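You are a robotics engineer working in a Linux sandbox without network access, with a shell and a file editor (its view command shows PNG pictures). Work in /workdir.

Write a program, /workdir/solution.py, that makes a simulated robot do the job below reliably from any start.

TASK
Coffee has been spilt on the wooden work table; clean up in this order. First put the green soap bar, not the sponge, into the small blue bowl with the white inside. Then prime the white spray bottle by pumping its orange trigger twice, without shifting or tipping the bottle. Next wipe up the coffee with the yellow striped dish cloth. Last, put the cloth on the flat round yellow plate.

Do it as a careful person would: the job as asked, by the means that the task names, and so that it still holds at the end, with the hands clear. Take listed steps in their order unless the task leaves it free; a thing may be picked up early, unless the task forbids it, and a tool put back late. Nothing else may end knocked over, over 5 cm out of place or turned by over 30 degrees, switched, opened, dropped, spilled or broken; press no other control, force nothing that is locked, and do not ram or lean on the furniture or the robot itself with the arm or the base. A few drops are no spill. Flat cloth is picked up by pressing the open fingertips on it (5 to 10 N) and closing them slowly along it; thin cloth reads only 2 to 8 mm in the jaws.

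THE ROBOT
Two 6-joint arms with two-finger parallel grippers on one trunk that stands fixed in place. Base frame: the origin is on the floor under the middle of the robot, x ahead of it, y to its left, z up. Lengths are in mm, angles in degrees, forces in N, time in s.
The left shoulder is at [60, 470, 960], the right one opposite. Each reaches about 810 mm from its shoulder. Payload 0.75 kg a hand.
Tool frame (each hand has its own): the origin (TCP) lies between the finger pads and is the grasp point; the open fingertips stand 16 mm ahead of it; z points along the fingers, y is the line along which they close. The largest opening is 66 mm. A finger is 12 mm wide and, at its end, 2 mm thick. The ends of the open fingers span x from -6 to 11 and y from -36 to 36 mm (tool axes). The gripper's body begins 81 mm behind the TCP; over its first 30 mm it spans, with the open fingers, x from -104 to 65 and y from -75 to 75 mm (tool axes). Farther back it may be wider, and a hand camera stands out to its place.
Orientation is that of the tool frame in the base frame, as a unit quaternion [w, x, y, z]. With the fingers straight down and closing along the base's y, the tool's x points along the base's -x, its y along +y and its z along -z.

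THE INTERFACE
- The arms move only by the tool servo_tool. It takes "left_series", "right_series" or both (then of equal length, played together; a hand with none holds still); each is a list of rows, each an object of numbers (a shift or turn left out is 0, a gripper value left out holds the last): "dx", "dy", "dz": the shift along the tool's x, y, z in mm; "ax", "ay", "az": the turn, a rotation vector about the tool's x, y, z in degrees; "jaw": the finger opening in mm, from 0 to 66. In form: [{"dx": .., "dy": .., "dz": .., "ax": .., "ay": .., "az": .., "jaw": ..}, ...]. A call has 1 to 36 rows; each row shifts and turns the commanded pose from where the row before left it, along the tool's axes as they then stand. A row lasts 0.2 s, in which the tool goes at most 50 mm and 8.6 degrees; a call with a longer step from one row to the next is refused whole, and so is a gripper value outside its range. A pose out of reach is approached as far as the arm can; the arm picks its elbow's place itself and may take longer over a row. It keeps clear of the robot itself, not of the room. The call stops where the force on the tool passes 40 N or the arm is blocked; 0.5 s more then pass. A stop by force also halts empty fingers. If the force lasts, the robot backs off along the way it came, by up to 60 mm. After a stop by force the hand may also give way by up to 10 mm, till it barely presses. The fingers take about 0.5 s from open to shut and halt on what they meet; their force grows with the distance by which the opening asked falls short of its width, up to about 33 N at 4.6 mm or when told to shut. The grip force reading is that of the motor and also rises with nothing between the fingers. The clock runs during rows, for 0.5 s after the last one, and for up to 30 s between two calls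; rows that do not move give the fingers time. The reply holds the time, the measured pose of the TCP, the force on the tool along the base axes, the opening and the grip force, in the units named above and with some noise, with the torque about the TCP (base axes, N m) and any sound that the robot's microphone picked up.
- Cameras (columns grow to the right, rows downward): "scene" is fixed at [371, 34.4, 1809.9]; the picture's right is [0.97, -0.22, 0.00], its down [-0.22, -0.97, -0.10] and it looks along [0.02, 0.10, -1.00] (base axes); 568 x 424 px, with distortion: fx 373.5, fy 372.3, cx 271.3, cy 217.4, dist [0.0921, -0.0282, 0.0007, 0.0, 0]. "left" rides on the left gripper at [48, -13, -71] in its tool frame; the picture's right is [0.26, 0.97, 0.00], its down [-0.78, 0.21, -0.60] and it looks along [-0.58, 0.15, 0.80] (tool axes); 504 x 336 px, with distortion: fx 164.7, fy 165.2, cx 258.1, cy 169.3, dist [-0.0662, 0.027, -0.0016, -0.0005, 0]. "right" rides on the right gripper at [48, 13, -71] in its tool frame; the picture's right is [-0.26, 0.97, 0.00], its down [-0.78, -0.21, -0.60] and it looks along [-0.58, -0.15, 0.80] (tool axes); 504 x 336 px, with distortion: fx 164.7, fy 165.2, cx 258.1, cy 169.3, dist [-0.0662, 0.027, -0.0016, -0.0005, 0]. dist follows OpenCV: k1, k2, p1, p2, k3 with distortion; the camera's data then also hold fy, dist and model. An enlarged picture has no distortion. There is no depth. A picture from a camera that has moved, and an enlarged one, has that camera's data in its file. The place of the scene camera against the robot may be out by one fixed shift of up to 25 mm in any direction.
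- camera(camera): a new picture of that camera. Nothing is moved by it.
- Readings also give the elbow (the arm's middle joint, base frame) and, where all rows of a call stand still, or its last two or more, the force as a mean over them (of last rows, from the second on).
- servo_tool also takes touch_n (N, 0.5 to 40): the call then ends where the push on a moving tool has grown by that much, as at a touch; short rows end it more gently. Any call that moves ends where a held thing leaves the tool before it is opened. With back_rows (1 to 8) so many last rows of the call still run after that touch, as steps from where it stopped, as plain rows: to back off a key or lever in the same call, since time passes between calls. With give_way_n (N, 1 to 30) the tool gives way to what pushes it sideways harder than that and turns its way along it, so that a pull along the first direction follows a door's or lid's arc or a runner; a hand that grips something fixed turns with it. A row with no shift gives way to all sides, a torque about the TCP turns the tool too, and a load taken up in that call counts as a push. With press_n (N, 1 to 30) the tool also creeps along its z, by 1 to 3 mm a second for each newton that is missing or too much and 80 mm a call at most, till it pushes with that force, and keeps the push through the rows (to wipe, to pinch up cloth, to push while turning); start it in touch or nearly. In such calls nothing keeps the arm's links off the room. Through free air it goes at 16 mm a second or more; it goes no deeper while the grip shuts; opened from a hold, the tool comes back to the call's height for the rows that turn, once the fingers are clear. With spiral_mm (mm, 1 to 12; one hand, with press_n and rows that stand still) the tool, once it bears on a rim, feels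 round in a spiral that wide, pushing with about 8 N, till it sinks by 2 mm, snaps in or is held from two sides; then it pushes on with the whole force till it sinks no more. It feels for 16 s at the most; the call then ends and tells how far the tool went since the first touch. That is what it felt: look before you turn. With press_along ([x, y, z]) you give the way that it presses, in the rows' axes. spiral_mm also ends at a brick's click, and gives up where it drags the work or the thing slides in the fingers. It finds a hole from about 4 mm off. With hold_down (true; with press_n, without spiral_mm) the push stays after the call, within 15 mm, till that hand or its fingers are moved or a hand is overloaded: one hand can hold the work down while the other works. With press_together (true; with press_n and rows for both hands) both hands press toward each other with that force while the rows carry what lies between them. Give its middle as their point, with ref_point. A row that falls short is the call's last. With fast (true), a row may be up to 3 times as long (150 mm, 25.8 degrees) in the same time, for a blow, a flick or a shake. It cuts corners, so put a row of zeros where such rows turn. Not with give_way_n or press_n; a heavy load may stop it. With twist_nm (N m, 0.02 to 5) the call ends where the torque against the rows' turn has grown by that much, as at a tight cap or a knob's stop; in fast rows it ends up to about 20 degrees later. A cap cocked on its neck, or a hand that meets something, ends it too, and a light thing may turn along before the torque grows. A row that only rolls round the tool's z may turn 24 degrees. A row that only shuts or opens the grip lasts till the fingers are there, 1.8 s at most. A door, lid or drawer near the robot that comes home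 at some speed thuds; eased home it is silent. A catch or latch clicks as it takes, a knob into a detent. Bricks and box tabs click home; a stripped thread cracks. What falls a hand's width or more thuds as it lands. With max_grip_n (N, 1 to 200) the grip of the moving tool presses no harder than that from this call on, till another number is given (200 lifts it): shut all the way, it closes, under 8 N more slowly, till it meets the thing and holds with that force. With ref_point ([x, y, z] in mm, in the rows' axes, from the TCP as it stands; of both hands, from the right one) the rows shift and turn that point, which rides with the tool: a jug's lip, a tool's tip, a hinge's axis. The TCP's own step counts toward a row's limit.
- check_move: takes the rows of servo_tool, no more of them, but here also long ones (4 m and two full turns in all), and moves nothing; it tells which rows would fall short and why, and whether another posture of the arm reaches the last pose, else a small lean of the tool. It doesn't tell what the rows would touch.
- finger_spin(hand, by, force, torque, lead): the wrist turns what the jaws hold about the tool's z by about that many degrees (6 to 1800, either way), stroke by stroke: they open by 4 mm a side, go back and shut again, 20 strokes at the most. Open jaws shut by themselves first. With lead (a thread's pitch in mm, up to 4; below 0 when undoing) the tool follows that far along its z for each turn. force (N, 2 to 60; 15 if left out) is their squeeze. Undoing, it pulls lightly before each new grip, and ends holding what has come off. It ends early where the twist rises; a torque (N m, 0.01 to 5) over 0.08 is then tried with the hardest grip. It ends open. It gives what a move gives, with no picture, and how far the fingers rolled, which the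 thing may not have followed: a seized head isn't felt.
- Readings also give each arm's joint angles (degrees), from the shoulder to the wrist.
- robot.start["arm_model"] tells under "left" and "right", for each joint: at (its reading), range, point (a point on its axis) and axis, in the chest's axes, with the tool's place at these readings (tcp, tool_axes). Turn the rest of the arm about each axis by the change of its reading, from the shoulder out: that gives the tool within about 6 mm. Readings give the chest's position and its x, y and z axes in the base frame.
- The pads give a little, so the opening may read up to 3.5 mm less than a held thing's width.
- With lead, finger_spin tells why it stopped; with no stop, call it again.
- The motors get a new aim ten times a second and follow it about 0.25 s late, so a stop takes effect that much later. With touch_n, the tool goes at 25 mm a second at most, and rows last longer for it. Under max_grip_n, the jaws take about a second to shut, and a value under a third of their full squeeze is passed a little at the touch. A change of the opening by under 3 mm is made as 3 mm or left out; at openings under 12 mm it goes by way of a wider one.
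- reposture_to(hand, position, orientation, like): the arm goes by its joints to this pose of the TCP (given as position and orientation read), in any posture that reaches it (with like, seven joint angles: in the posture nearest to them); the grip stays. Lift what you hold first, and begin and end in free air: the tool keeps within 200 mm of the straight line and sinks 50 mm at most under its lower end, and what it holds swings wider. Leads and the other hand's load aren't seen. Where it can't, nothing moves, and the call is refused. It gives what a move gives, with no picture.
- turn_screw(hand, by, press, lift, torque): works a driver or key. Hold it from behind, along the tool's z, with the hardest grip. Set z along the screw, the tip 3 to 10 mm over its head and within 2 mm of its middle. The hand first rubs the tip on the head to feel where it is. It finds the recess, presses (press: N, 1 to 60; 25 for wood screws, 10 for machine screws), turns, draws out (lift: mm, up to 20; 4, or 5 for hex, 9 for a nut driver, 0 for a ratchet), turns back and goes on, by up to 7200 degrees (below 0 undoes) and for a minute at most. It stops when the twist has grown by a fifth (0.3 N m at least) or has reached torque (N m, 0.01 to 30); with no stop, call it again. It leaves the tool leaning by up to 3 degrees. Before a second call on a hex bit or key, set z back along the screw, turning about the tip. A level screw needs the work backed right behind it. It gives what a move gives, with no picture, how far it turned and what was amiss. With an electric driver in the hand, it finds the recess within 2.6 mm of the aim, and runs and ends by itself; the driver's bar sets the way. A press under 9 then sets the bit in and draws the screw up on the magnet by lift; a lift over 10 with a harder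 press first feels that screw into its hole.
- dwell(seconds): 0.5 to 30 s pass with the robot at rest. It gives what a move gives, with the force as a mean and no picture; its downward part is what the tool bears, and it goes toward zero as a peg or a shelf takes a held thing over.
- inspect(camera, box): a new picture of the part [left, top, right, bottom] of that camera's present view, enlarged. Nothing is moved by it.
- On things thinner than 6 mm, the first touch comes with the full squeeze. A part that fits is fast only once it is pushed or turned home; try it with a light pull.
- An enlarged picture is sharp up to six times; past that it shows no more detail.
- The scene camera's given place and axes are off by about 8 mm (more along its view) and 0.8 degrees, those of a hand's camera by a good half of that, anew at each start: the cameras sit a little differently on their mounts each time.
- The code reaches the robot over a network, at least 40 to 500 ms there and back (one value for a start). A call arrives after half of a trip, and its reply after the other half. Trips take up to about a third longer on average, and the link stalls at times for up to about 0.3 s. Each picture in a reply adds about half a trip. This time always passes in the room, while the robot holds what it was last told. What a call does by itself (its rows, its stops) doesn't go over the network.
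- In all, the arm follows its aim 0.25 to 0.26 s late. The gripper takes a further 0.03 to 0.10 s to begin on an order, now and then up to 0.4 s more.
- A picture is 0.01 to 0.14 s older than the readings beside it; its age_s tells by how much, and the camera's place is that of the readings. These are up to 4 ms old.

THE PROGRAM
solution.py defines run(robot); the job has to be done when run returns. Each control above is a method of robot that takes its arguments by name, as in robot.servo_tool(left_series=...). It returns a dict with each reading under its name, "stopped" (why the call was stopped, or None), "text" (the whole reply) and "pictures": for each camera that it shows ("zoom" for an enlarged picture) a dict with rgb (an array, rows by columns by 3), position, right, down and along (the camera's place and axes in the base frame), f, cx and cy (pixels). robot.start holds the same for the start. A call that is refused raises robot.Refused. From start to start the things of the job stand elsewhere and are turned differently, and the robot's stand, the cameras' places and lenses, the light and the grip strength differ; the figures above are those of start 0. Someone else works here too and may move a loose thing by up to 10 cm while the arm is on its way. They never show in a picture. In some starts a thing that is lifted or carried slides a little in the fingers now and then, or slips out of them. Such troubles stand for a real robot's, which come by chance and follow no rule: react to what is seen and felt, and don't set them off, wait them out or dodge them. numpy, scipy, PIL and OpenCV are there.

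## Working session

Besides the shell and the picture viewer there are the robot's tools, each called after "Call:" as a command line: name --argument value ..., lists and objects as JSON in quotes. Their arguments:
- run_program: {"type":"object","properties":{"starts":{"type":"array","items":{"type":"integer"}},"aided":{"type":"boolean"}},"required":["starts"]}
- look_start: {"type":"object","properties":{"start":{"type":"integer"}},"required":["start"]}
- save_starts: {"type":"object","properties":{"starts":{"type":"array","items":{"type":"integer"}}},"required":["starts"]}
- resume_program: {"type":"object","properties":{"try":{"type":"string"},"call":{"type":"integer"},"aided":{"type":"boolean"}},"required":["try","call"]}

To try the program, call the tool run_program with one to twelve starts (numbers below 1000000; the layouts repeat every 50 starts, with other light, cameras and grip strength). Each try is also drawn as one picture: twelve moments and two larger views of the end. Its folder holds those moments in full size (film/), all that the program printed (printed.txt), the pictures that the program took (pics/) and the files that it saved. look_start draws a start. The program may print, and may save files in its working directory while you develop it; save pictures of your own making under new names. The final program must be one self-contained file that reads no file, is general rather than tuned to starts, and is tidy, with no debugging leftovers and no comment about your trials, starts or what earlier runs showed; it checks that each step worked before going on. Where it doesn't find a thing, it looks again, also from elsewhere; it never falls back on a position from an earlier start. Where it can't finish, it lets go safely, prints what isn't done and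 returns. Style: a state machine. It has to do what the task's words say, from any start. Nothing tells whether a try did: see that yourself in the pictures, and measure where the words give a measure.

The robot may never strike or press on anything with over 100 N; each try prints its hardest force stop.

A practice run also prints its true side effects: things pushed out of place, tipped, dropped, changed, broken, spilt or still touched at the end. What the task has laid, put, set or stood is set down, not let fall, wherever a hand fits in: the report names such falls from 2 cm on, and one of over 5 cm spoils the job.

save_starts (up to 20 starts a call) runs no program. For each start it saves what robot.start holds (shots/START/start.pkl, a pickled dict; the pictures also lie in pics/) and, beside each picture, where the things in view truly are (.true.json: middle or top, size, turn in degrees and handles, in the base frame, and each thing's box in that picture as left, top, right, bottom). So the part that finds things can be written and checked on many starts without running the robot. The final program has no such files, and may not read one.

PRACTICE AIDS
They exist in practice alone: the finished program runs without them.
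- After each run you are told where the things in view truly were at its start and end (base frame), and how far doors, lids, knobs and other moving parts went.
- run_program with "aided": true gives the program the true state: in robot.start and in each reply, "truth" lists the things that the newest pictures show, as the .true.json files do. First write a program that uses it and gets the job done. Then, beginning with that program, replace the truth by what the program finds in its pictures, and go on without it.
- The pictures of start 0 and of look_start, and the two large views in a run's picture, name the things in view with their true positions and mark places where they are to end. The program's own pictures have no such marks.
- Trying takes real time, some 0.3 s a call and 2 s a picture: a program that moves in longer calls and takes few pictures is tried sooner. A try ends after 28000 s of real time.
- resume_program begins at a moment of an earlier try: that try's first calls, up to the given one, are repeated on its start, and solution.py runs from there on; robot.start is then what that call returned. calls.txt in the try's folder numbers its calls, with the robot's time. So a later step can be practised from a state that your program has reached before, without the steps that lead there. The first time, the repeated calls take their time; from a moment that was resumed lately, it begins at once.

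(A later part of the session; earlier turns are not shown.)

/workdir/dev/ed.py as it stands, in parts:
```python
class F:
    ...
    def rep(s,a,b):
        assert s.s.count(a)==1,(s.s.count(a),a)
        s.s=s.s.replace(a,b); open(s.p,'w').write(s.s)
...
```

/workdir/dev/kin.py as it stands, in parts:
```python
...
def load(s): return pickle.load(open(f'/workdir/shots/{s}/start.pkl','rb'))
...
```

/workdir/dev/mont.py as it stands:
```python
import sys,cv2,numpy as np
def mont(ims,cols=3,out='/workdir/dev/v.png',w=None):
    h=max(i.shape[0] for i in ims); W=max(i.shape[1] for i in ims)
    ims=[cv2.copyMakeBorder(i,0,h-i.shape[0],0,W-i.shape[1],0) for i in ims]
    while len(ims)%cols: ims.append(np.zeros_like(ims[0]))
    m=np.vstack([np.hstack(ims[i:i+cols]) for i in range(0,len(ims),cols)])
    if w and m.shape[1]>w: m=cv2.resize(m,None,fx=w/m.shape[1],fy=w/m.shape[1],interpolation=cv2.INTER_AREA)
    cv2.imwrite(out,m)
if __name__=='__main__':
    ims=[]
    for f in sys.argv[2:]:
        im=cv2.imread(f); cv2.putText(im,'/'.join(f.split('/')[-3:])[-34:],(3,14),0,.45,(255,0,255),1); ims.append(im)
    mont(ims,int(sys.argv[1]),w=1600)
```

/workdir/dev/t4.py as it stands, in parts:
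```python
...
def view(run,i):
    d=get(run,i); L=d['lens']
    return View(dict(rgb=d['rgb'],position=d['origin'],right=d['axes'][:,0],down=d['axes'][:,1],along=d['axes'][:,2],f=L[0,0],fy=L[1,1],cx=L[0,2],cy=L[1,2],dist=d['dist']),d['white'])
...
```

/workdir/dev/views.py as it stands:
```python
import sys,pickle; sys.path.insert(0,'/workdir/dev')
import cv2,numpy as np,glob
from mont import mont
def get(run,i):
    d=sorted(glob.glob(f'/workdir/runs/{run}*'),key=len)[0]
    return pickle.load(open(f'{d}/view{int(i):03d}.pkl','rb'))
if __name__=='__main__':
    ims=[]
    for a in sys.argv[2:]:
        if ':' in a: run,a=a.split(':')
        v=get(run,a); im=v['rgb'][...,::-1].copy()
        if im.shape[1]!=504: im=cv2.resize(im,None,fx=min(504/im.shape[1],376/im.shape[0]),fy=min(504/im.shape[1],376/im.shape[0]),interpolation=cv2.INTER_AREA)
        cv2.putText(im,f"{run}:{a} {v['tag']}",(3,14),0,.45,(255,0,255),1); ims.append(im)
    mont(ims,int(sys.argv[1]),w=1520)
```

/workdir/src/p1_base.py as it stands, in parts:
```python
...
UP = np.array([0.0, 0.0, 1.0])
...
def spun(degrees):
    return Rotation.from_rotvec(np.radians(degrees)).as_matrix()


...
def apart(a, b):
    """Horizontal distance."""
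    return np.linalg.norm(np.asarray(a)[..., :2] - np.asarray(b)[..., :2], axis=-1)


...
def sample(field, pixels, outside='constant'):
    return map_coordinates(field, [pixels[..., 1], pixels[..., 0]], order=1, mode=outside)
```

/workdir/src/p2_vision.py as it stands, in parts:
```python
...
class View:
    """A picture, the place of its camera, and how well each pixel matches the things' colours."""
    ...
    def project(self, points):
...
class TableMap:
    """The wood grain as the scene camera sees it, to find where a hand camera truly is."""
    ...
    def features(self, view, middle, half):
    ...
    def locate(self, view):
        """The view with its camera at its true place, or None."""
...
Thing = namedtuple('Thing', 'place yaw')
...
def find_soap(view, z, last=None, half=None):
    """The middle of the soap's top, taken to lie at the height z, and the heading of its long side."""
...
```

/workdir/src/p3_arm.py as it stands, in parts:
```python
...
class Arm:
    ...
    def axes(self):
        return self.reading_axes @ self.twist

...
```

```bash
cd /workdir && sed -n 1,420p src/p4_job.py
```

```text
# ---------------------------------------------------------------- the job

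class Job:
    """The state machine: each state does one step, checks it and returns the next state."""

    STEPS = {'soap': 'putting the soap into the bowl', 'bottle': 'pumping the trigger twice',
             'spill': 'wiping up the coffee', 'cloth': 'putting the cloth on the plate'}

    def __init__(self, robot):
        self.robot = robot
        self.left, self.right = Arm(robot, 'left'), Arm(robot, 'right')
        self.table = self.overview = self.surveyed = self.holder = None
        self.things, self.done, self.pumps, self.wipes = {}, set(), 0, 0

    # Looking

    def scene(self):
        return View(self.robot.camera(camera='scene')['pictures']['scene'], self.overview and self.overview.white)

    def close_up(self, place, half):
        pixels = self.overview.project(place + ring(half * 1.2))
        corners = np.clip([pixels.min(0), pixels.max(0)], 0, self.overview.rgb.shape[1::-1])
        reply = self.robot.inspect(camera='scene', box=corners.astype(int).ravel().tolist())
        return View(reply['pictures']['zoom'], self.overview.white)

    def other_views(self, names):
        """Further views for as long as more are wanted: of the things' last places, from above, from the hands."""
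        for name in names:
            if name in self.things:
                yield self.close_up(self.things[name].place, 200)
        yield self.scene()
        for arm, y in ((self.left, 400), (self.left, 170), (self.right, -120)):
            lookout = np.array([310.0, y, TABLE + 230])
            self.travel(arm, lookout, stance(arm.heading_to(level(WORK_MIDDLE + [0, y - 110, 0], 0)), 10))
            view = arm.look(self.table)
            self.park(arm)
            yield view

    def find(self, name, view):
        if name == 'soap':
            z, bowl = PLATE_FLOOR + SOAP_HEIGHT, self.things.get('bowl')
            return bowl and find_soap(view, z, bowl, 70) or find_soap(view, z)
        if name in ('plate', 'bowl'):
            return {'plate': find_plate, 'bowl': find_bowl}[name](view, self.things.get(name))
        return {'bottle': find_bottle, 'cloth': find_cloth, 'spill': find_spill}[name](view)

    def missing(self, names, view):
        """Notes the things that this view shows and returns the names of the others."""
        others = []
        for name in names:
            thing = self.find(name, view)
            if thing:
                self.things[name] = thing
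            else:
                others.append(name)
        return others

    def support(self, place):
        """The height of what a thing at this place lies on."""
        if apart(place, self.things['bowl'].place) < BOWL_RADIUS - 15:
            return BOWL_SEAT
        return PLATE_FLOOR if apart(place, self.things['plate'].place) < PLATE_RADIUS - 10 else TABLE

    # Planning and travelling

    def margin(self, arm, place, axes):
        """By how much a pose is out of reach or too near the bottle or the bowl; zero if it is good."""
        points, gaps = place + HAND @ axes.T, []
        if 'bottle' in self.things:
            bottle = self.things['bottle']
            gaps += [gap(points, bottle.place + ahead * bearing(bottle.yaw), BOTTLE_RADIUS, BOTTLE_TOP)
                     for ahead in (-20, 3, 26)]
        if 'bowl' in self.things:
            gaps.append(gap(points, self.things['bowl'].place, BOWL_RADIUS, BOWL_RIM))
        if 'soap' in self.done:
            gaps.append(gap(points, self.things['bowl'].place, BOWL_RADIUS - 10, BOWL_RIM + 28))
        return min(0, arm.spare_reach(place, axes), min(gaps, default=np.inf) - 10)

    def choose(self, arm, poses):
        """The first good one of these poses, else the nearest to being good."""
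        place, axes = max(poses, key=lambda pose: self.margin(arm, *pose))
        if self.margin(arm, place, axes) < -12:
            raise Trouble(f'the {arm.name} hand cannot get there')
        return place, axes

    def travel(self, arm, place, axes, step=30):
        """Goes straight if that way is clear, else by a bend toward the robot."""
        start, turn = arm.place, spin_of(arm.axes.T @ axes)

        def way(bend, share):
            point = start + share * (place - start) - [bend * (1 - abs(2 * share - 1)), 0, 0]
            return point, arm.axes @ spun(share * turn)

        bend = max((0, 40, 80, 130, 190), key=lambda bend: min(
            self.margin(arm, *way(bend, share)) for share in np.linspace(0.15, 0.85, 11)))
        if bend:
            arm.move(*way(bend, 0.5), step)
        arm.move(place, axes, step)

    def park(self, arm):
        place = np.array([170, arm.shoulder[1] / 2, TABLE + 160])
        if apart(arm.place, place) < 30:
            return
        if arm.place[2] < place[2] - 40:
            arm.move_by((place[2] - 20 - arm.place[2]) * (UP - 0.5 * level(arm.axes[:, 2], 0)), 25)
        axes = stance(arm.heading_to(place), 0)
        if arm.axes[2, 0] > 0.5:
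            self.roll_over(arm, level(arm.place - 30 * arm.axes[:, 2], TABLE + 240), arm.axes[:, 2])
        self.travel(arm, place, axes)

    def roll_over(self, arm, place, along):
        """Halfway between a hand that points down and a level one with its camera on top."""
        way = 1 if wrap(azimuth(along) - arm.heading_to(place)) > 0 else -1
        self.travel(arm, place, stance(azimuth(along), 90) @ spun(90 * way * UP))

    def lay_down(self, arm, place, axes):
        """Lowers what the hand holds from a little above this pose until it rests, lets go and withdraws."""
        for height in (40, 28, 18):
            arm.trim(place + height * UP, axes)
        arm.touch_down(4.5, place[2] - 30)
        arm.set_jaw(OPEN)
        arm.rest = None
        arm.move_by(-80 * axes[:, 2] + 25 * UP)

    # States

    def begin(self):
        for arm in (self.left, self.right):
            self.park(arm)
            arm.set_jaw(OPEN)
        self.overview = self.scene()
        self.table = TableMap(self.overview)
        return self.survey

    def survey(self):
        """Finds the things with both hands out of the way, and picks the first step that is still to do."""
        if self.table is None:
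            return self.begin
        for arm in (self.left, self.right):
            self.park(arm)
        self.surveyed = self.scene()
        names = ['plate', 'bowl', 'bottle', 'cloth', 'soap'] + ['spill'] * ('spill' not in self.things)
        names = self.missing(names, self.surveyed)
        views = self.other_views(names)
        while names:
            view = next(views, None)
            if view is None:
                raise Trouble('not to be seen: ' + ', '.join(names))
            names = self.missing(names, view)
        self.done -= {'soap', 'cloth'}
        if self.support(self.things['soap'].place) != BOWL_SEAT:
            return self.take_soap
        self.done.add('soap')
        if 'bottle' not in self.done:
            return self.prime
        on_plate = np.mean(apart(self.things['cloth'].points, self.things['plate'].place) < PLATE_RADIUS)
        if 'spill' not in self.done or on_plate < 0.7:
            return self.take_cloth
        self.done.add('cloth')
        return None

    def soap_grip(self):
        """Across the soap's narrow side, leaning as little as the reach to it and to the bowl allows."""
        arm, soap, bowl = self.left, self.things['soap'], self.things['bowl']
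        radial = arm.heading_to(soap.place) - 30
        heading = radial + wrap(soap.yaw - radial, 180)
        above_bowl = level(bowl.place, BOWL_RIM + 55)
        tilts = [tilt for tilt in (15, 22, 29, 36)
                 if arm.spare_reach(above_bowl, stance(arm.heading_to(above_bowl), tilt)) > 20] or [43]
        tip = level(soap.place + 10 * bearing(heading), self.support(soap.place) + 12)
        return self.choose(arm, [pose_of(tip, heading + flip, tilt) for flip in (0, 180) for tilt in tilts])

    def take_soap(self):
        arm = self.left
        place, axes = self.soap_grip()
        self.travel(arm, place - 115 * axes[:, 2], axes)
        for back in (75, 50, 32, 20):
            before = self.things['soap']
            soap = find_soap(arm.look(self.table), self.support(before.place) + SOAP_HEIGHT, before, 160)
            if not soap:
                raise Trouble('the soap is no longer there')
            self.things['soap'] = soap
            if apart(soap.place, before.place) > 25:
                arm.move_by(-back / 2 * axes[:, 2] + 20 * UP)
                return self.take_soap
            place, axes = self.soap_grip()
            arm.trim(place - back * axes[:, 2], axes)
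        for back in (10, 0):
            arm.trim(place - back * axes[:, 2], axes)
        arm.set_jaw(0)
        arm.rest = place, axes
        arm.move_by(55 * UP)
        if not 25 < arm.opening < 62:
            raise Trouble('the soap is not in the fingers')
        return self.put_soap

    def put_soap(self):
        arm = self.left
        taken_place, taken_axes = arm.rest
        tilt = np.degrees(np.arccos(-taken_axes[2, 2]))
        grip_height = taken_place[2] - self.support(taken_place)
        bowl = self.things['bowl']
        above = level(bowl.place, BOWL_RIM + 30 + grip_height)
        above, axes = self.choose(arm, [(above, stance(arm.heading_to(above) + swing, tilt + more))
                                        for more in (0, 7, 14) for swing in (-15, 0, -30, 15, -45, 30, -60, 45)])
        if arm.place[2] < above[2]:
            arm.move(level(arm.place, above[2] + 8), arm.axes, 15)
        self.travel(arm, above + 5 * UP, axes, 20)
        view = arm.look(self.table)
        seen = find_bowl(view, bowl, 120)
        if not seen:
            raise Trouble('the bowl is no longer there')
        self.things['bowl'] = seen
        if apart(seen.place, bowl.place) > 25:
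            return self.put_soap
        soap = find_soap(view, arm.place[2] - grip_height + SOAP_HEIGHT, Thing(arm.place, azimuth(axes[:, 2])), 80)
        hold = arm.place - soap.place if soap else np.zeros(3)
        self.lay_down(arm, level(seen.place + hold, BOWL_SEAT + grip_height), axes)
        return self.survey

    def prime(self):
        """Pinches the trigger against the collar from the side, so that no force is left to push the bottle."""
        arm, bottle = self.left, self.things['bottle']
        side = 1 if bearing(bottle.yaw + 90) @ (bottle.place - level([0, 300], TABLE)) > 0 else -1
        head, square = Thing(level(bottle.place, COLLAR), bottle.yaw), bottle.yaw + 90 * side

        def goal(back):
            return head.place + 15 * forward - 6 * UP - back * axes[:, 2]

        for swing in range(0, 21, 3):
            heading = square + swing * np.sign(wrap(arm.heading_to(bottle.place) - square))
            axes, forward = stance(heading, 75) @ spun(180 * UP), bearing(heading - 90 * side)
            if arm.spare_reach(goal(5), axes) > -10:
                break
        self.roll_over(arm, goal(185), axes[:, 2])
        arm.move(goal(150), axes)
        head = find_head(arm.look(self.table), head, side, 36)
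        arm.move(goal(95), axes)
        for reach, backs in ((0, (68, 50)), (8, (42, 35)), (4, (29, 23, 16, 10, 5))):
            if reach:
                from_hand = (head.place - arm.place) @ arm.axes
                view = arm.look(self.table)
                head = find_head(view, Thing(arm.place + arm.axes @ from_hand, head.yaw), side, reach)
            for back in backs:
                if (goal(back) - arm.place) @ axes[:, 2] > 2:
                    arm.trim(goal(back), axes)
        if np.any(np.abs((arm.place - goal(5)) @ axes) > (7, 3, 8)):
            raise Trouble('the fingers are not round the trigger')
        while self.pumps < 2:
            self.pump(arm, side)
        self.done.add('bottle')
        self.back_out(arm)
        return self.survey

    def pump(self, arm, side):
        """One stroke; the wrist swings and rolls along so that the bottle stays upright where it is."""
        def follow(jaw, swing, roll=0, rise=0):
            return row((rise, -side * swing, 0), (np.degrees(side * swing / WRIST_TO_TCP), 0, side * roll), jaw=jaw)

        reply = arm.play([follow(60, 1.2), follow(55, 2.7, 1.2), follow(50, 2.7, 2.6, 0.5), follow(45, 1, 1.2, 0.5),
                          follow(37.5, 0), row(), row()])
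        pumped = 'click' in str(reply.get('heard')) or 40 < arm.opening < 48
        self.pumps += pumped
        arm.play([follow(48, 0), follow(52, 0), follow(56, -1), follow(60, -2.7, -1.2), follow(OPEN, -2.7, -1.2),
                  follow(OPEN, -1.2, -2.6, 1), row(), row()])
        if not pumped:
            raise Trouble('the trigger did not go all the way')

    def back_out(self, arm):
        """Dips the fingers under the trigger's tip, gets the neck midway between them and withdraws."""
        place, axes = arm.place, arm.axes
        along, forward = bearing(azimuth(axes[:, 2])), bearing(self.things['bottle'].yaw)
        for dip, aft, back in ((9, 0, 0), (16, 0, 0), (21, 9, 0), (21, 13, 12)):
            arm.trim(place - dip * UP - aft * forward - back * along, spun(dip / 2 * np.cross(UP, along)) @ axes)
        arm.move_by(-45 * along + 10 * UP, 8)
        arm.move_by(-90 * along + 30 * UP, 25)

    def cloth_grips(self, arm):
        """Poses for pinching the middle of the cloth's widest part."""
        cloth = self.things['cloth']
        inner = cloth.points[cloth.depths > min(40, 0.7 * cloth.depths.max())]
        middle = inner[apart(inner, cloth.place).argmin()]
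        tip = level(middle, self.support(middle) + 4)
        radial = arm.heading_to(tip)
        return [pose_of(tip, heading, tilt) for tilt in (25, 32, 39)
                for heading in (0, radial, radial - 30, radial + 30, radial - 60)]

    def take_cloth(self):
        arms = (self.left, self.right) if 'spill' in self.done else (self.right, self.left)
        arm = max(arms, key=lambda arm: max(self.margin(arm, *pose) for pose in self.cloth_grips(arm)))
        place, axes = self.choose(arm, self.cloth_grips(arm))
        self.travel(arm, place - 115 * axes[:, 2], axes)
        for back in (65, 40, 28):
            arm.look(self.table)
            arm.trim(place - back * axes[:, 2], axes)
        if cloth_has_moved(self.surveyed, self.scene(), self.things['cloth']):
            return self.survey
        arm.look(self.table)
        arm.trim(place + 14 * UP, axes)
        arm.touch_down(12, place[2] - 25)
        with contextlib.suppress(Trouble):  # a fold that gives way between the fingers ends the call
            arm.set_jaw(*np.linspace(62, 0, 16))
        arm.set_jaw(0)
        if arm.opening < 1:
            raise Trouble('the cloth is not in the fingers')
        self.holder, arm.rest = arm, (arm.place, axes)
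        return self.carry_cloth if 'spill' in self.done else self.wipe

    def slide(self, arm, spot, heading):
        """Slides the cloth along the table to a spot, or as near to it as the hand can get."""
        rest_place, rest_axes = arm.rest
        tip = level(spot, (rest_place + TCP_TO_TIP * rest_axes[:, 2])[2] - 8)
        arm.move(*self.choose(arm, [pose_of(tip - short * bearing(heading), heading, tilt)
                                    for short in range(0, 160, 8) for tilt in (30, 35, 40, 45)]), 10)
        if arm.opening < 1:
            raise Trouble('the cloth has slipped out')

    def wipe(self):
        """Rubs to and fro in three lanes, draws the cloth aside and looks at what is left."""
        arm, spill = self.holder, self.things['spill']
        way = np.array([0, -np.sign(arm.shoulder[1]), 0])
        middle = spill.place
        for _ in range(3):
            for lane, end in itertools.product((0, -28, 28), (-55, 40, -55)):
                spot = middle + [lane, 0, 0] + end * way
                self.slide(arm, spot, arm.heading_to(spot))
            self.slide(arm, spill.place - 160 * way, 0)
            remains = find_remains(self.close_up(spill.place, 110), spill)
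            if len(remains) < 0.01 * len(spill.points):
                break
            middle = remains.mean(0)
        if len(remains) > 0.08 * len(spill.points):
            raise Trouble('coffee is left on the table')
        self.done.add('spill')
        return self.carry_cloth

    def carry_cloth(self):
        arm = self.holder
        arm.move_by(-70 * arm.axes[:, 2] + 90 * UP)
        if arm.opening < 1:
            raise Trouble('the cloth has slipped out')
        return self.put_cloth if arm is self.left else self.hand_over

    def hand_over(self):
        """The right hand holds the cloth up, and the left one takes the peak that stands out of those fingers."""
        giver, taker, axes = self.right, self.left, stance(-90, 65)
        tip_to_peak, peak_to_grip = 10 * bearing(70) + 23 * UP, axes @ [11, 4, -13]

        def margin(tip):
            grip = tip + tip_to_peak + peak_to_grip
            return min(self.margin(giver, *pose_of(tip, 70, 45)),
                       *(self.margin(taker, grip - back * axes[:, 2], axes) for back in (0, 50, 100)))

        xs = self.things['spill'].place[0] - np.arange(55, 130, 8)
        self.travel(giver, *pose_of(max(lattice(xs, [-20, 0, -40], [TABLE + 185]), key=margin), 70, 45), 20)
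        peak = expected = giver.place + TCP_TO_TIP * giver.axes[:, 2] + tip_to_peak
        self.travel(taker, peak + peak_to_grip - 105 * axes[:, 2], stance(-90, 45))
        views = [taker.look(self.table)]
        taker.move(peak + peak_to_grip - 75 * axes[:, 2], axes)
        for back in (45, 22, 9):
            views.append(taker.view())
            peak = find_peak(views, expected)
            if peak is None:
                raise Trouble('the top of the cloth is not to be seen')
            taker.trim(peak + peak_to_grip - back * axes[:, 2], axes)
        grip = peak + peak_to_grip
        for _ in range(4):
            taker.trim(grip, axes)
            taker.set_jaw(0)
            width = taker.opening
            if 1 < width < 7:
                giver.set_jaw(OPEN)
                if giver.opening > OPEN - 10:
                    break
                giver.set_jaw(0)
            taker.set_jaw(OPEN)
            grip = grip + axes @ ([5, 0, 5] if width <= 1 else [0, 0, -8])
        else:
            raise Trouble('the cloth did not get into the left hand')
        self.holder, taker.rest, giver.rest = taker, self.plate_pose(), None
        taker.move_by(-60 * axes[:, 2])
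        self.park(giver)
        if taker.opening < 1:
            raise Trouble('the cloth has slipped out')
        return self.put_cloth

    def plate_pose(self):
        tip = level(self.things['plate'].place, PLATE_FLOOR + 10)
        radial = self.left.heading_to(tip)
        return self.choose(self.left, [pose_of(tip, radial + swing, tilt)
                                       for tilt in (25, 35, 45) for swing in (-40, -20, -60, 0, 20)])

    def put_cloth(self):
        arm = self.left
        place, axes = self.plate_pose()
        self.travel(arm, level(place, TABLE + 215), axes, 20)
        arm.look(self.table)
        before = self.things['plate']
        plate = find_plate(self.scene(), before, 120)
        if plate and apart(plate.place, before.place) > 15:
            self.things['plate'] = plate
            return self.put_cloth
        arm.move(place + 55 * UP, axes, 10)
        self.lay_down(arm, place, axes)
        return self.survey

    def recover(self):
        """Frees the empty hands and sets down what is still held."""
        for arm in (self.left, self.right):
            if arm.rest is None or arm.opening < 1:
                arm.rest = None
                arm.set_jaw(OPEN)
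                if arm.axes[2, 0] > 0.5 and apart(arm.place, self.things['bottle'].place) < 130:
                    self.back_out(arm)
                self.park(arm)
        for arm in (self.left, self.right):
            if arm.rest:
                place, axes = arm.rest
                if apart(arm.place, place) > 30:
```

```bash
cd /workdir && sed -n '421,$p' src/p4_job.py
```

```text
                    self.travel(arm, level(place, max(arm.place[2], place[2] + 45)), axes, 20)
                self.lay_down(arm, place, axes)
        return self.survey


def run(robot):
    job = Job(robot)
    state, visits, troubles = job.begin, Counter(), 0
    while state:
        visits[state.__name__] += 1
        try:
            if visits[state.__name__] > 8 and state not in (job.survey, job.recover):
                raise Trouble('tried too often')
            following = state()
        except (Trouble, robot.Refused) as trouble:
            print(f'{state.__name__}: {trouble}')
            troubles += 1
            following = job.recover if troubles <= MOST_TROUBLES + 2 else None
        state = None if troubles > MOST_TROUBLES and following == job.survey else following
    undone = [text for step, text in Job.STEPS.items() if step not in job.done]
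    print('Not done: ' + '; '.join(undone) if undone else 'All done.')
```

```bash
cd /workdir && ls runs/027_start2/pics runs/027_start16/pics | head -60; cat dev/t4.py; tail -5 runs/027_start16/log.txt | cut -c1-220; tail -3 runs/027_start16/calls.txt; cat runs/027_start16/printed.txt; cat runs/027_start2/pics/*left*.json | head -40
```

```text
runs/027_start16/pics:
000_left.json
000_left.png
000_right.json
000_right.png
000_scene.json
000_scene.png
006_scene.json
006_scene.png
007_scene.json
007_scene.png
009_left.json
009_left.png
012_left.json
012_left.png
015_left.json
015_left.png
017_left.json
017_left.png
027_left.json
027_left.png

runs/027_start2/pics:
000_left.json
000_left.png
000_right.json
000_right.png
000_scene.json
000_scene.png
006_scene.json
006_scene.png
007_scene.json
007_scene.png
009_left.json
009_left.png
import sys; sys.path.insert(0,'/workdir/dev')
from t1 import *
from views import get
def view(run,i):
    d=get(run,i); L=d['lens']
    return View(dict(rgb=d['rgb'],position=d['origin'],right=d['axes'][:,0],down=d['axes'][:,1],along=d['axes'][:,2],f=L[0,0],fy=L[1,1],cx=L[0,2],cy=L[1,2],dist=d['dist']),d['white'])
if __name__=='__main__':
    run=sys.argv[1]; c=np.array([530,30,860.]); ims=[]
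    def top(i): v=view(run,i); return Overhead(v,TABLE,c,170,.7).of(v.rgb).astype(np.float32)
    a=top(sys.argv[2]); ims.append(a[...,::-1].astype(np.uint8))
    for i in sys.argv[3:]:
        b=top(i); g=np.median((b+5)/(a+5),axis=(0,1)); r=cv2.GaussianBlur((b+5)/(a+5)/g,(0,0),1.5)
        print(i,g,np.percentile(r,[5,10,25,50],axis=(0,1)).round(2).tolist())
        ims+= [b[...,::-1].astype(np.uint8),np.clip(128+(r-1)*500,0,255).astype(np.uint8)[...,::-1]]
    mont(ims,3,w=1460)
  31.7 #18 l take_soap/set_jaw P=[477.4 307.2 896.5] e=[3.4 0.3 6.3] F=[ 7.  0. 11.] q=[ 12  19  98  22  60 -83] j=54.3 
  33.6 #19 l take_soap/move_by P=[471.4 307.7 930.1] e=[ -2.6   0.8 -15.1] F=[ -1.  -1. -11.] q=[ 12  17  94  21  68 -80] j=54.3 
  35.2 #20 l put_soap/move P=[469.9 307.6 971.8] e=[ -1.5  -0.1 -15. ] F=[  0.  -0. -10.] q=[ 12  16  88  20  78 -76] j=54.3 
  38.5 #21 l put_soap/travel/move P=[402.3 104.7 984.6] e=[-1.7  1.7  0.8] F=[-12.  13.  -4.] q=[ 44  15  86   6  60 -13] j=54.3 
  38.5       truth l soap bar=[397.0, 117.0, 975.0]/-60.0/3 dish cloth=[460.0, -167.0, 862.0]// side plate=[470.0, 320.0, 869.0]/-90.0/0  blue bowl=[397.0, 114.0, 891.0]/-76.0/0 ray bottle=[540.0, 117.0, 995.0]/90.0/0
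20 35.2 s servo_tool
21 38.5 s servo_tool
22 38.9 s camera
{"position": [239.7, 745.6, 1130.7], "right": [-0.2593, 0.9654, -0.0253], "down": [0.7884, 0.2268, 0.5718], "along": [0.5578, 0.1284, -0.82], "f": 164.7, "cx": 258.1, "cy": 169.3, "fy": 165.2, "dist": [-0.0662, 0.027, -0.0016, -0.0005, 0], "model": "radial", "age_s": 0.105}{"position": [518.4, 420.4, 1059.4], "right": [0.9605, 0.2711, -0.0618], "down": [0.2197, -0.604, 0.766], "along": [0.1703, -0.7494, -0.6398], "f": 164.7, "cx": 258.1, "cy": 169.3, "fy": 165.2, "dist": [-0.0662, 0.027, -0.0016, -0.0005, 0], "model": "radial", "age_s": 0.124}
```

```bash
cd /workdir && head -30 dev/t1.py; cat > dev/t17.py <<'E'
import sys,json,time; sys.path.insert(0,'/workdir/dev')
from t4 import *
from PIL import Image
run,pic=sys.argv[1:3]
p=json.load(open(f'/workdir/runs/{run}/pics/{pic}.json')); p['rgb']=np.array(Image.open(f'/workdir/runs/{run}/pics/{pic}.png').convert('RGB'))
T=TableMap(view(run,0))
v=View(p)
t=time.time(); print(len(T.points)); r=T.locate(v); print(r and r.origin, time.time()-t)
E
timeout 100 python3 -X faulthandler dev/t17.py 027_start2 009_left; echo rc $?; timeout 100 python3 -X faulthandler dev/t17.py 027_start16 027_left; echo rc $?
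```

```text
import sys,json,glob,time; sys.path.insert(0,'/workdir/dev')
exec(open('/workdir/src/p1_base.py').read()+open('/workdir/src/p2_vision.py').read())
from mont import mont
from kin import load
np.set_printoptions(precision=1, suppress=True, linewidth=170)
def pic(path):
    d=json.load(open(path[:-4]+'.json')); d['rgb']=cv2.imread(path)[...,::-1].copy(); return d
_fit=Shape.fit; SC=[]
def fit(*a):
    r=_fit(*a); SC.append(round(float(r[1]),2)); return r
Shape.fit=fit
def draw(v,things,tag=''):
    im=v.rgb[...,::-1].copy()
    def poly(P,c): cv2.polylines(im,[(v.project(P)*8).astype(np.int32)],True,c,1,cv2.LINE_AA,3)
    for k,t in things.items():
        if t is None: continue
        if k=='plate': poly(t.place+ring(90),(255,0,255))
        if k=='bowl': poly(t.place+ring(60),(0,0,255))
        if k=='soap': poly(t.place+np.array([[40,27.5,0],[40,-27.5,0],[-40,-27.5,0],[-40,27.5,0]])@spun(t.yaw*UP).T,(255,0,0))
        if k=='bottle': poly(t.place+np.array([[58,0,262],[46,13,270],[-35,13,270],[-35,-13,270],[46,-13,270]])@spun(t.yaw*UP).T,(255,0,0)); poly(t.place+ring(52,0,squash=.55)@spun(t.yaw*UP).T,(255,0,0))
        if k in('cloth','spill'):
            for u in v.project(t.points[t.depths<3]).astype(int): cv2.circle(im,tuple(u.tolist()),0,(255,255,0))
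    cv2.putText(im,tag,(3,14),0,.5,(255,0,255),2)
    return im
def everything(v):
    return dict(plate=find_plate(v),bowl=find_bowl(v),bottle=find_bottle(v),soap=find_soap(v,900),cloth=find_cloth(v),spill=find_spill(v))
if __name__=='__main__':
    ims=[]
    for s in range(40):
        v=View(load(s)['pictures']['scene']); SC.clear(); t0=time.time()
8563
[ 535.3  429.9 1055.9] 1.8287863731384277
rc 0
5559
[ 360.8  153.8 1043.6] 0.9876675605773926
rc 0
```

```bash
cd /workdir && cat >> dev/t17.py <<'E'
import resource; print('peak MB',resource.getrusage(resource.RUSAGE_SELF).ru_maxrss/1024, len(T.features(v,v.origin+150*v.axes[:,2],300)[0]))
E
python3 dev/t17.py 027_start2 009_left; python3 dev/t17.py 027_start16 027_left; free -m; nproc; cat /sys/fs/cgroup/memory.max /sys/fs/cgroup/memory.events 2>/dev/null; dmesg 2>/dev/null | tail -5
```

```text
8563
[ 535.3  429.9 1055.9] 1.8850502967834473
peak MB 1044.6640625 2070
5559
[ 360.8  153.8 1043.6] 1.0466465950012207
peak MB 770.0703125 2111
               total        used        free      shared  buff/cache   available
Mem:            3984         450        3272          13         483        3534
Swap:              0           0           0
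2
```

```bash
cd /workdir && cat dev/ed.py && python3 - <<'E'
import sys; sys.path.insert(0,'dev')
from ed import F
f=F(2)
f.rep("near = (apart(points[:, None], self.points[None]) < gate).astype(np.uint8)","near = np.array([apart(self.points, point) < gate for point in points], np.uint8)")
f.rep("""            turns = spun(poses[:, 3:] * UP).transpose(0, 2, 1)
            scores = sum(weight * sample(cv2.GaussianBlur(view.colours[colour], (0, 0), blur),
                                         view.project(points @ turns + poses[:, None, :3])).mean(1)
                         for colour, weight, points in self.groups)
            best = poses[scores.argmax()]
        return Thing(best[:3], best[3]), scores.max()
""","""            fields = {colour: cv2.GaussianBlur(view.colours[colour], (0, 0), blur) for colour, _, _ in self.groups}
            scores = np.concatenate([self.score(view, fields, poses[i:i + 1000]) for i in range(0, len(poses), 1000)])
            best = poses[scores.argmax()]
        return Thing(best[:3], best[3]), scores.max()

    def score(self, view, fields, poses):
        turns = spun(poses[:, 3:] * UP).transpose(0, 2, 1)
        return sum(weight * sample(fields[colour], view.project(points @ turns + poses[:, None, :3])).mean(1)
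                   for colour, weight, points in self.groups)
""")
E
python3 dev/t17.py 027_start2 009_left; cat > dev/t18.py <<'E'
import sys,resource; sys.path.insert(0,'/workdir/dev')
from t4 import *
m=lambda s:print(s,round(resource.getrusage(resource.RUSAGE_SELF).ru_maxrss/1024), round(time.process_time(),1))
m('start'); v=view('027_start2',0); m('view'); T=TableMap(v); m('map')
for f in (find_plate,find_bowl,find_bottle,find_cloth,find_spill): f(v); m(f.__name__)
find_soap(v,900); m('soap')
E
python3 dev/t18.py
```

```text
class F:
    def __init__(s,n): s.p='/workdir/src/'+{1:'p1_base',2:'p2_vision',3:'p3_arm',4:'p4_job'}[n]+'.py'; s.s=open(s.p).read()
    def rep(s,a,b):
        assert s.s.count(a)==1,(s.s.count(a),a)
        s.s=s.s.replace(a,b); open(s.p,'w').write(s.s)
    def between(s,a,b,new):
        assert s.s.count(a)==1,(s.s.count(a),a)
        i=s.s.index(a); j=s.s.index(b,i+1) if b else len(s.s)
        s.s=s.s[:i]+new+s.s[j:]; open(s.p,'w').write(s.s)
8563
[ 535.3  429.9 1055.9] 1.0918941497802734
peak MB 292.8046875 2070
start 92 0.5
view 120 0.5
map 291 1.0
find_plate 291 1.2
find_bowl 291 1.4
find_bottle 291 2.0
find_cloth 291 2.0
find_spill 291 2.0
soap 291 2.1
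```

```bash
cd /workdir && for s in 6 8; do echo == $s; cat runs/027_start$s/printed.txt; grep -n "" runs/027_start$s/log.txt | sed -n '/take_soap\/set_jaw/,+26p' | head -40 | cut -c1-250; done
```

```text
== 6
put_soap: stopped in row 4 (left hand): the held thing left the tool; the commanded pose is now the measured one
All done.
35:  36.3 #18 l take_soap/set_jaw P=[557.8 317.6 897. ] e=[2.8 3.1 2.2] F=[ 7. -2.  9.] q=[ 14  28  84  14  65 -85] j=54.3 
36:  38.2 #19 l take_soap/move_by P=[552.8 317.8 925.3] e=[ -2.2   3.3 -24.5] F=[ -1.   0. -10.] q=[ 14  27  80  13  73 -83] j=54.3 
37:  40.5 #20 l put_soap/move P=[552.4 320.4 966.5] e=[0. 0. 0.] F=[ 8. -1.  3.] q=[ 14  26  72  12  83 -80] j=0.0 STOP stopped in row 4 (left hand): the held thing left the tool; the commanded pose is now the measured one
38:  42.7 #21 l recover/set_jaw P=[551.7 321.  966.6] e=[-0.7  0.6  0.1] F=[-5.  1. -3.] q=[ 14  26  72  12  83 -80] j=65.8 
39:  44.2 #22 l recover/park/move_by P=[550.9 322.3 989.5] e=[ -2.9  -1.8 -10.4] F=[-8.  2. -8.] q=[ 14  26  68  12  88 -79] j=65.8 
40:  48.1 #23 l recover/park/travel/move P=[ 170.3  233.2 1017.2] e=[ 0.3 -1.8 -2.8] F=[ 4. -9. -0.] q=[ 74 -18 118  -1  82   8] j=65.8 
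41:  49.8 #24 r recover/set_jaw P=[ 168.9 -235.2 1018.9] e=[-1.1 -0.2 -1.1] F=[-0. -1. -2.] q=[ 65 -18 117   0  82   0] j=66.0 
42:  49.8       truth l soap bar=[512.0, 321.0, 884.0]/-86.0/0 dish cloth=[510.0, -167.0, 862.0]// side plate=[520.0, 320.0, 869.0]/-90.0/0  blue bowl=[440.0, 121.0, 891.0]/103.0/0
43:  49.8    scene v6
44:  49.8    find_plate [556. 324. 879.] yaw 0 [0.79]
45:  49.8    find_bowl [473. 121. 921.] yaw 0 [0.84]
46:  49.8    find_bottle [625.  116.5 860. ] yaw 271 [0.85, 0.5]
47:  49.8    find_cloth [ 543.7 -175.   868. ] n=6020 depth=53 []
48:  49.8    find_soap None [0.0]
49:  49.8    find_soap [550.  324.5 900. ] yaw 94 [0.39]
50:  55.9 #26 l take_soap/travel/move P=[ 544.8  348.6 1009.9] e=[-3.7  0.2  3. ] F=[-19.   2.  -7.] q=[ 10  18  77  13  81 -79] j=65.8 
51:  55.9       truth l soap bar=[512.0, 321.0, 884.0]/-86.0/0 dish cloth=[510.0, -167.0, 862.0]// side plate=[520.0, 320.0, 869.0]/-90.0/0 ray bottle=[590.0, 117.0, 995.0]/90.0/0  blue bowl=[440.0, 121.0, 891.0]/103.0/0
52:  55.9    look v7  shift=[37.9  4.9  8. ] twist=[ 0.6 -2.1 -1.5] P=[ 544.5  348.9 1012.1] level=0.2 mount=[ 48.1 -16.  -69. ] 0.96 white=[255. 255. 252.]
53:  55.9    find_soap [548.5 322.5 900. ] yaw 94 [0.45, 0.45]
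54:  59.7 #28 l take_soap/trim P=[552.3 338.3 975.6] e=[ 0.9  2.3 10.3] F=[3. 1. 6.] q=[ 12  21  80  13  75 -79] j=65.8 
55:  59.7       truth l soap bar=[512.0, 321.0, 884.0]/-86.0/0 dish cloth=[510.0, -167.0, 862.0]// side plate=[520.0, 320.0, 869.0]/-90.0/0 ray bottle=[590.0, 117.0, 995.0]/90.0/0  blue bowl=[440.0, 121.0, 891.0]/103.0/0
56:  59.7    look v8  shift=[38.   4.1  5.9] twist=[ 0.6 -2.1 -1.7] P=[552.4 337.5 973.5] level=0.7 mount=[ 48.1 -16.  -69. ] 0.96 white=[255. 249. 242.]
57:  59.7    find_soap [549.5 324.5 900. ] yaw 94 [0.45, 0.45]
58:  63.7 #30 l take_soap/trim P=[549.6 330.3 944.2] e=[ 1.5  0.9 10.4] F=[4. 0. 6.] q=[ 13  22  84  13  70 -79] j=65.8 
59:  63.7       truth l soap bar=[512.0, 321.0, 884.0]/-86.0/0 dish cloth=[510.0, -167.0, 862.0]// side plate=[520.0, 320.0, 869.0]/-90.0/0 ray bottle=[590.0, 117.0, 995.0]/90.0/0  blue bowl=[440.0, 121.0, 891.0]/103.0/0
60:  63.7    look v9  shift=[38.2  4.7  5.6] twist=[ 0.8 -2.1 -1.9] P=[549.8 330.9 943.9] level=0.1 mount=[ 48.1 -16.  -69. ] 0.96 white=[255. 255. 252.]
61:  63.7    find_soap [548.5 322.5 900. ] yaw 94 [0.42, 0.41]
69:  75.1 #37 l take_soap/set_jaw P=[549.6 320.6 893.9] e=[1.5 0.1 7.5] F=[ 4. -2.  7.] q=[ 14  26  88  13  62 -80] j=54.3 
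70:  77.0 #38 l take_soap/move_by P=[543.4 321.6 924.2] e=[ -4.7   1.1 -17.2] F=[ -2.   1. -11.] q=[ 14  24  84  13  70 -78] j=54.3 
71:  79.0 #39 l put_soap/move P=[541.3 321.9 971.2] e=[ -2.1   0.3 -15.6] F=[ -3.   0. -10.] q=[ 14  23  77  12  80 -76] j=54.3 
72:  82.3 #40 l put_soap/travel/move P=[471.8 124.2 986. ] e=[-1.2  3.2  2.2] F=[-15.  15.  -8.] q=[ 43  23  74   2  70 -15] j=54.3 
73:  82.3       truth l soap bar=[430.0, 125.0, 975.0]/-55.0/2 dish cloth=[510.0, -167.0, 862.0]// side plate=[520.0, 320.0, 869.0]/-90.0/0  blue bowl=[440.0, 121.0, 891.0]/103.0/0 ray bottle=[590.0, 117.0, 995.0]/90.0/0
74:  82.3    look v11  shift=[34.6  2.   3.2] twist=[ 1.7 -0.4 -1.6] P=[467.5 121.7 985.2] level=-0.6 mount=[ 48.1 -16.  -69. ] 0.96 white=[255. 254. 240.]
75:  82.3    find_bowl [473. 122. 921.] yaw 0 [0.42]
76:  82.3    find_soap [466.4 126.7 989.4] yaw 122 [0.37, 0.37]
77:  86.1 #42 l put_soap/lay_down/trim P=[475.5 114.6 968.8] e=[0.2 0.8 6.2] F=[ 3. -4.  6.] q=[ 43  24  76   2  65 -15] j=54.3 
78:  87.4 #43 l put_soap/lay_down/trim P=[474.1 116.2 954.3] e=[0.1 0.  7.6] F=[ 3. -3.  6.] q=[ 43  24  79   2  62 -14] j=54.3 
79:  88.8 #44 l put_soap/lay_down/trim P=[474.2 116.3 942.6] e=[ 0.2 -0.6  7.4] F=[ 2. -2.  5.] q=[ 43  25  80   2  61 -14] j=54.3 
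80:  90.2 #45 l put_soap/lay_down/touch_down/move_by P=[474.3 116.4 939.6] e=[ 0.3 -0.5  7.4] F=[ 3. -4.  6.] q=[ 43  25  80   2  61 -14] j=54.3 
81:  91.6 #46 l put_soap/lay_down/touch_down/move_by P=[474.5 116.4 936.4] e=[ 0.5 -0.5  7.2] F=[ 3. -2.  6.] q=[ 43  25  80   2  60 -14] j=54.3 
== 8
put_soap: stopped in row 4 (left hand): the held thing left the tool; the commanded pose is now the measured one
All done.
35:  26.5 #18 l take_soap/set_jaw P=[480.3 256.5 895.7] e=[ 1.2 -0.5  5.8] F=[2. 3. 8.] q=[ 20  21  94  19  60 -80] j=54.2 
36:  28.1 #19 l take_soap/move_by P=[476.3 258.3 927.2] e=[ -2.8   1.3 -17.7] F=[  3.  -0. -10.] q=[ 20  20  90  18  68 -77] j=54.2 
37:  30.1 #20 l put_soap/move P=[475.2 258.1 972.6] e=[0. 0. 0.] F=[ 9. -3.  4.] q=[ 20  18  83  17  77 -74] j=0.0 STOP stopped in row 4 (left hand): the held thing left the tool; the commanded pose is now the measured one
38:  31.9 #21 l recover/set_jaw P=[475.1 257.9 972.7] e=[-0.1 -0.2  0.1] F=[-4.  2. -2.] q=[ 20  18  83  17  77 -74] j=66.0 
39:  33.4 #22 l recover/park/move_by P=[475.2 259.9 991.6] e=[-1.1 -1.5 -8.3] F=[-2.  0. -6.] q=[ 19  18  79  17  82 -73] j=66.0 
40:  36.4 #23 l recover/park/travel/move P=[ 171.5  232.9 1018.2] e=[ 1.5 -2.1 -1.8] F=[  7. -13.   0.] q=[ 67 -21 119  -1  80   2] j=66.0 
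41:  37.8 #24 r recover/set_jaw P=[ 170.6 -235.9 1018.5] e=[ 0.6 -0.9 -1.5] F=[-0. -1. -0.] q=[ 65 -18 117   0  81   0] j=66.0 
42:  37.8       truth l soap bar=[461.0, 269.0, 884.0]/-87.0/0 dish cloth=[460.0, -217.0, 862.0]// side plate=[470.0, 270.0, 869.0]/-90.0/0  blue bowl=[409.0, 58.0, 891.0]/-173.0/0 ray bottle=[540.0, 67.0, 995.0]/90.0/0
43:  37.8    scene v6
44:  37.8    find_plate [479. 262. 879.] yaw 0 [0.82]
45:  37.8    find_bowl [418.  49. 921.] yaw 0 [0.97]
46:  37.8    find_bottle [549.5  62.5 860. ] yaw 271 [0.83, 0.52]
47:  37.8    find_cloth [ 466.9 -231.7  868. ] n=5953 depth=53 []
48:  37.8    find_soap None [0.0]
49:  37.8    find_soap [471.1 260.2 900. ] yaw 94 [0.39]
50:  42.5 #26 l take_soap/travel/move P=[ 466.7  284.6 1010.7] e=[-2.7  0.4  3.8] F=[-15.   3.  -6.] q=[ 17  10  88  16  75 -72] j=66.0 
51:  42.5       truth l soap bar=[461.0, 269.0, 884.0]/-87.0/0 dish cloth=[460.0, -217.0, 862.0]// side plate=[470.0, 270.0, 869.0]/-90.0/0 ray bottle=[540.0, 67.0, 995.0]/90.0/0  blue bowl=[409.0, 58.0, 891.0]/-173.0/0
52:  42.5    look v7  shift=[10.4 -6.  -1.3] twist=[-0.2  2.4 -0.2] P=[ 467.2  285.4 1011. ] level=1.1 mount=[ 43.8 -11.3 -70.1] 0.93 white=[244. 242. 236.]
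53:  42.5    find_soap [471.1 261.7 900. ] yaw 92 [0.55, 0.55]
54:  44.9 #28 l take_soap/trim P=[474.3 277.  972.5] e=[0.9 2.  8. ] F=[1. 1. 7.] q=[ 17  14  90  18  71 -76] j=66.0 
55:  44.9       truth l soap bar=[461.0, 269.0, 884.0]/-87.0/0 dish cloth=[460.0, -217.0, 862.0]// side plate=[470.0, 270.0, 869.0]/-90.0/0 ray bottle=[540.0, 67.0, 995.0]/90.0/0  blue bowl=[409.0, 58.0, 891.0]/-173.0/0
56:  44.9    look v8  shift=[ 9.2 -7.5 -1.9] twist=[-0.2  2.7  0. ] P=[473.1 275.5 971.9] level=0.5 mount=[ 43.8 -11.3 -70.1] 0.93 white=[250. 249. 244.]
57:  44.9    find_soap [471.1 261.7 900. ] yaw 92 [0.5, 0.5]
58:  47.2 #30 l take_soap/trim P=[471.2 267.6 943.7] e=[1.2 0.7 7.6] F=[-4.  0.  3.] q=[ 18  16  93  18  66 -76] j=66.0 
59:  47.2       truth l soap bar=[461.0, 269.0, 884.0]/-87.0/0 dish cloth=[460.0, -217.0, 862.0]// side plate=[470.0, 270.0, 869.0]/-90.0/0 ray bottle=[540.0, 67.0, 995.0]/90.0/0  blue bowl=[409.0, 58.0, 891.0]/-173.0/0
60:  47.2    look v9  shift=[10.7 -6.2 -1.4] twist=[0.5 1.9 0.3] P=[472.7 268.9 944.2] level=-1.0 mount=[ 43.8 -11.3 -70.1] 0.93 white=[234. 232. 228.]
61:  47.2    find_soap [471.6 261.2 900. ] yaw 92 [0.48, 0.48]
69:  55.0 #37 l take_soap/set_jaw P=[473.7 259.7 897.6] e=[1.8 0.2 7.7] F=[ 4.  1. 10.] q=[ 19  20  96  20  60 -80] j=54.6 
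70:  56.6 #38 l take_soap/move_by P=[470.  260.5 928.9] e=[ -1.9   1.  -16. ] F=[  1.  -1. -11.] q=[ 19  18  91  18  68 -77] j=54.6 
71:  58.0 #39 l put_soap/move P=[469.1 260.6 971.5] e=[ -0.9   0.1 -15.3] F=[  2.  -1. -11.] q=[ 19  17  85  18  77 -74] j=54.6 
72:  61.1 #40 l put_soap/travel/move P=[417.4  50.9 985.3] e=[-0.6  1.9  1.5] F=[-14.  16.  -6.] q=[ 48  25  70   6  68 -18] j=54.6 
73:  61.1       truth l soap bar=[409.0, 59.0, 972.0]/-61.0/3 dish cloth=[460.0, -217.0, 862.0]// side plate=[470.0, 270.0, 869.0]/-90.0/0  blue bowl=[409.0, 58.0, 891.0]/-173.0/0 ray bottle=[540.0, 67.0, 995.0]/90.0/0
74:  61.1    look v11  shift=[10.3 -8.7 -1.7] twist=[-2.5  1.   0.4] P=[417.9  50.6 988.2] level=2.2 mount=[ 43.8 -11.3 -70.1] 0.93 white=[216. 214. 209.]
75:  61.1    find_bowl [419.  49. 921.] yaw 0 [0.38]
76:  61.1    find_soap [414.9  51.6 992.4] yaw -61 [0.39, 0.37]
77:  63.4 #42 l put_soap/lay_down/trim P=[421.1  46.5 965.1] e=[-1.5  0.4  1.8] F=[-15.  14.  -6.] q=[ 47  28  69   7  69 -19] j=54.4 
78:  64.4 #43 l put_soap/lay_down/trim P=[422.5  47.5 956.2] e=[-1.  -0.   5.1] F=[-2.  2.  3.] q=[ 47  29  70   8  67 -20] j=54.4 
79:  65.5 #44 l put_soap/lay_down/trim P=[422.3  48.1 944.2] e=[-0.7  0.1  6.5] F=[ 0. -1.  5.] q=[ 47  29  72   8  65 -20] j=54.4 
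80:  66.5 #45 l put_soap/lay_down/touch_down/move_by P=[422.1  48.  941.4] e=[-0.9  0.   6.7] F=[ 0. -2.  5.] q=[ 47  29  72   8  64 -20] j=54.4 
81:  67.5 #46 l put_soap/lay_down/touch_down/move_by P=[422.1  48.1 938.4] e=[-0.9  0.1  6.7] F=[-0.  0.  7.] q=[ 47  29  73   8  64 -21] j=54.4 
```

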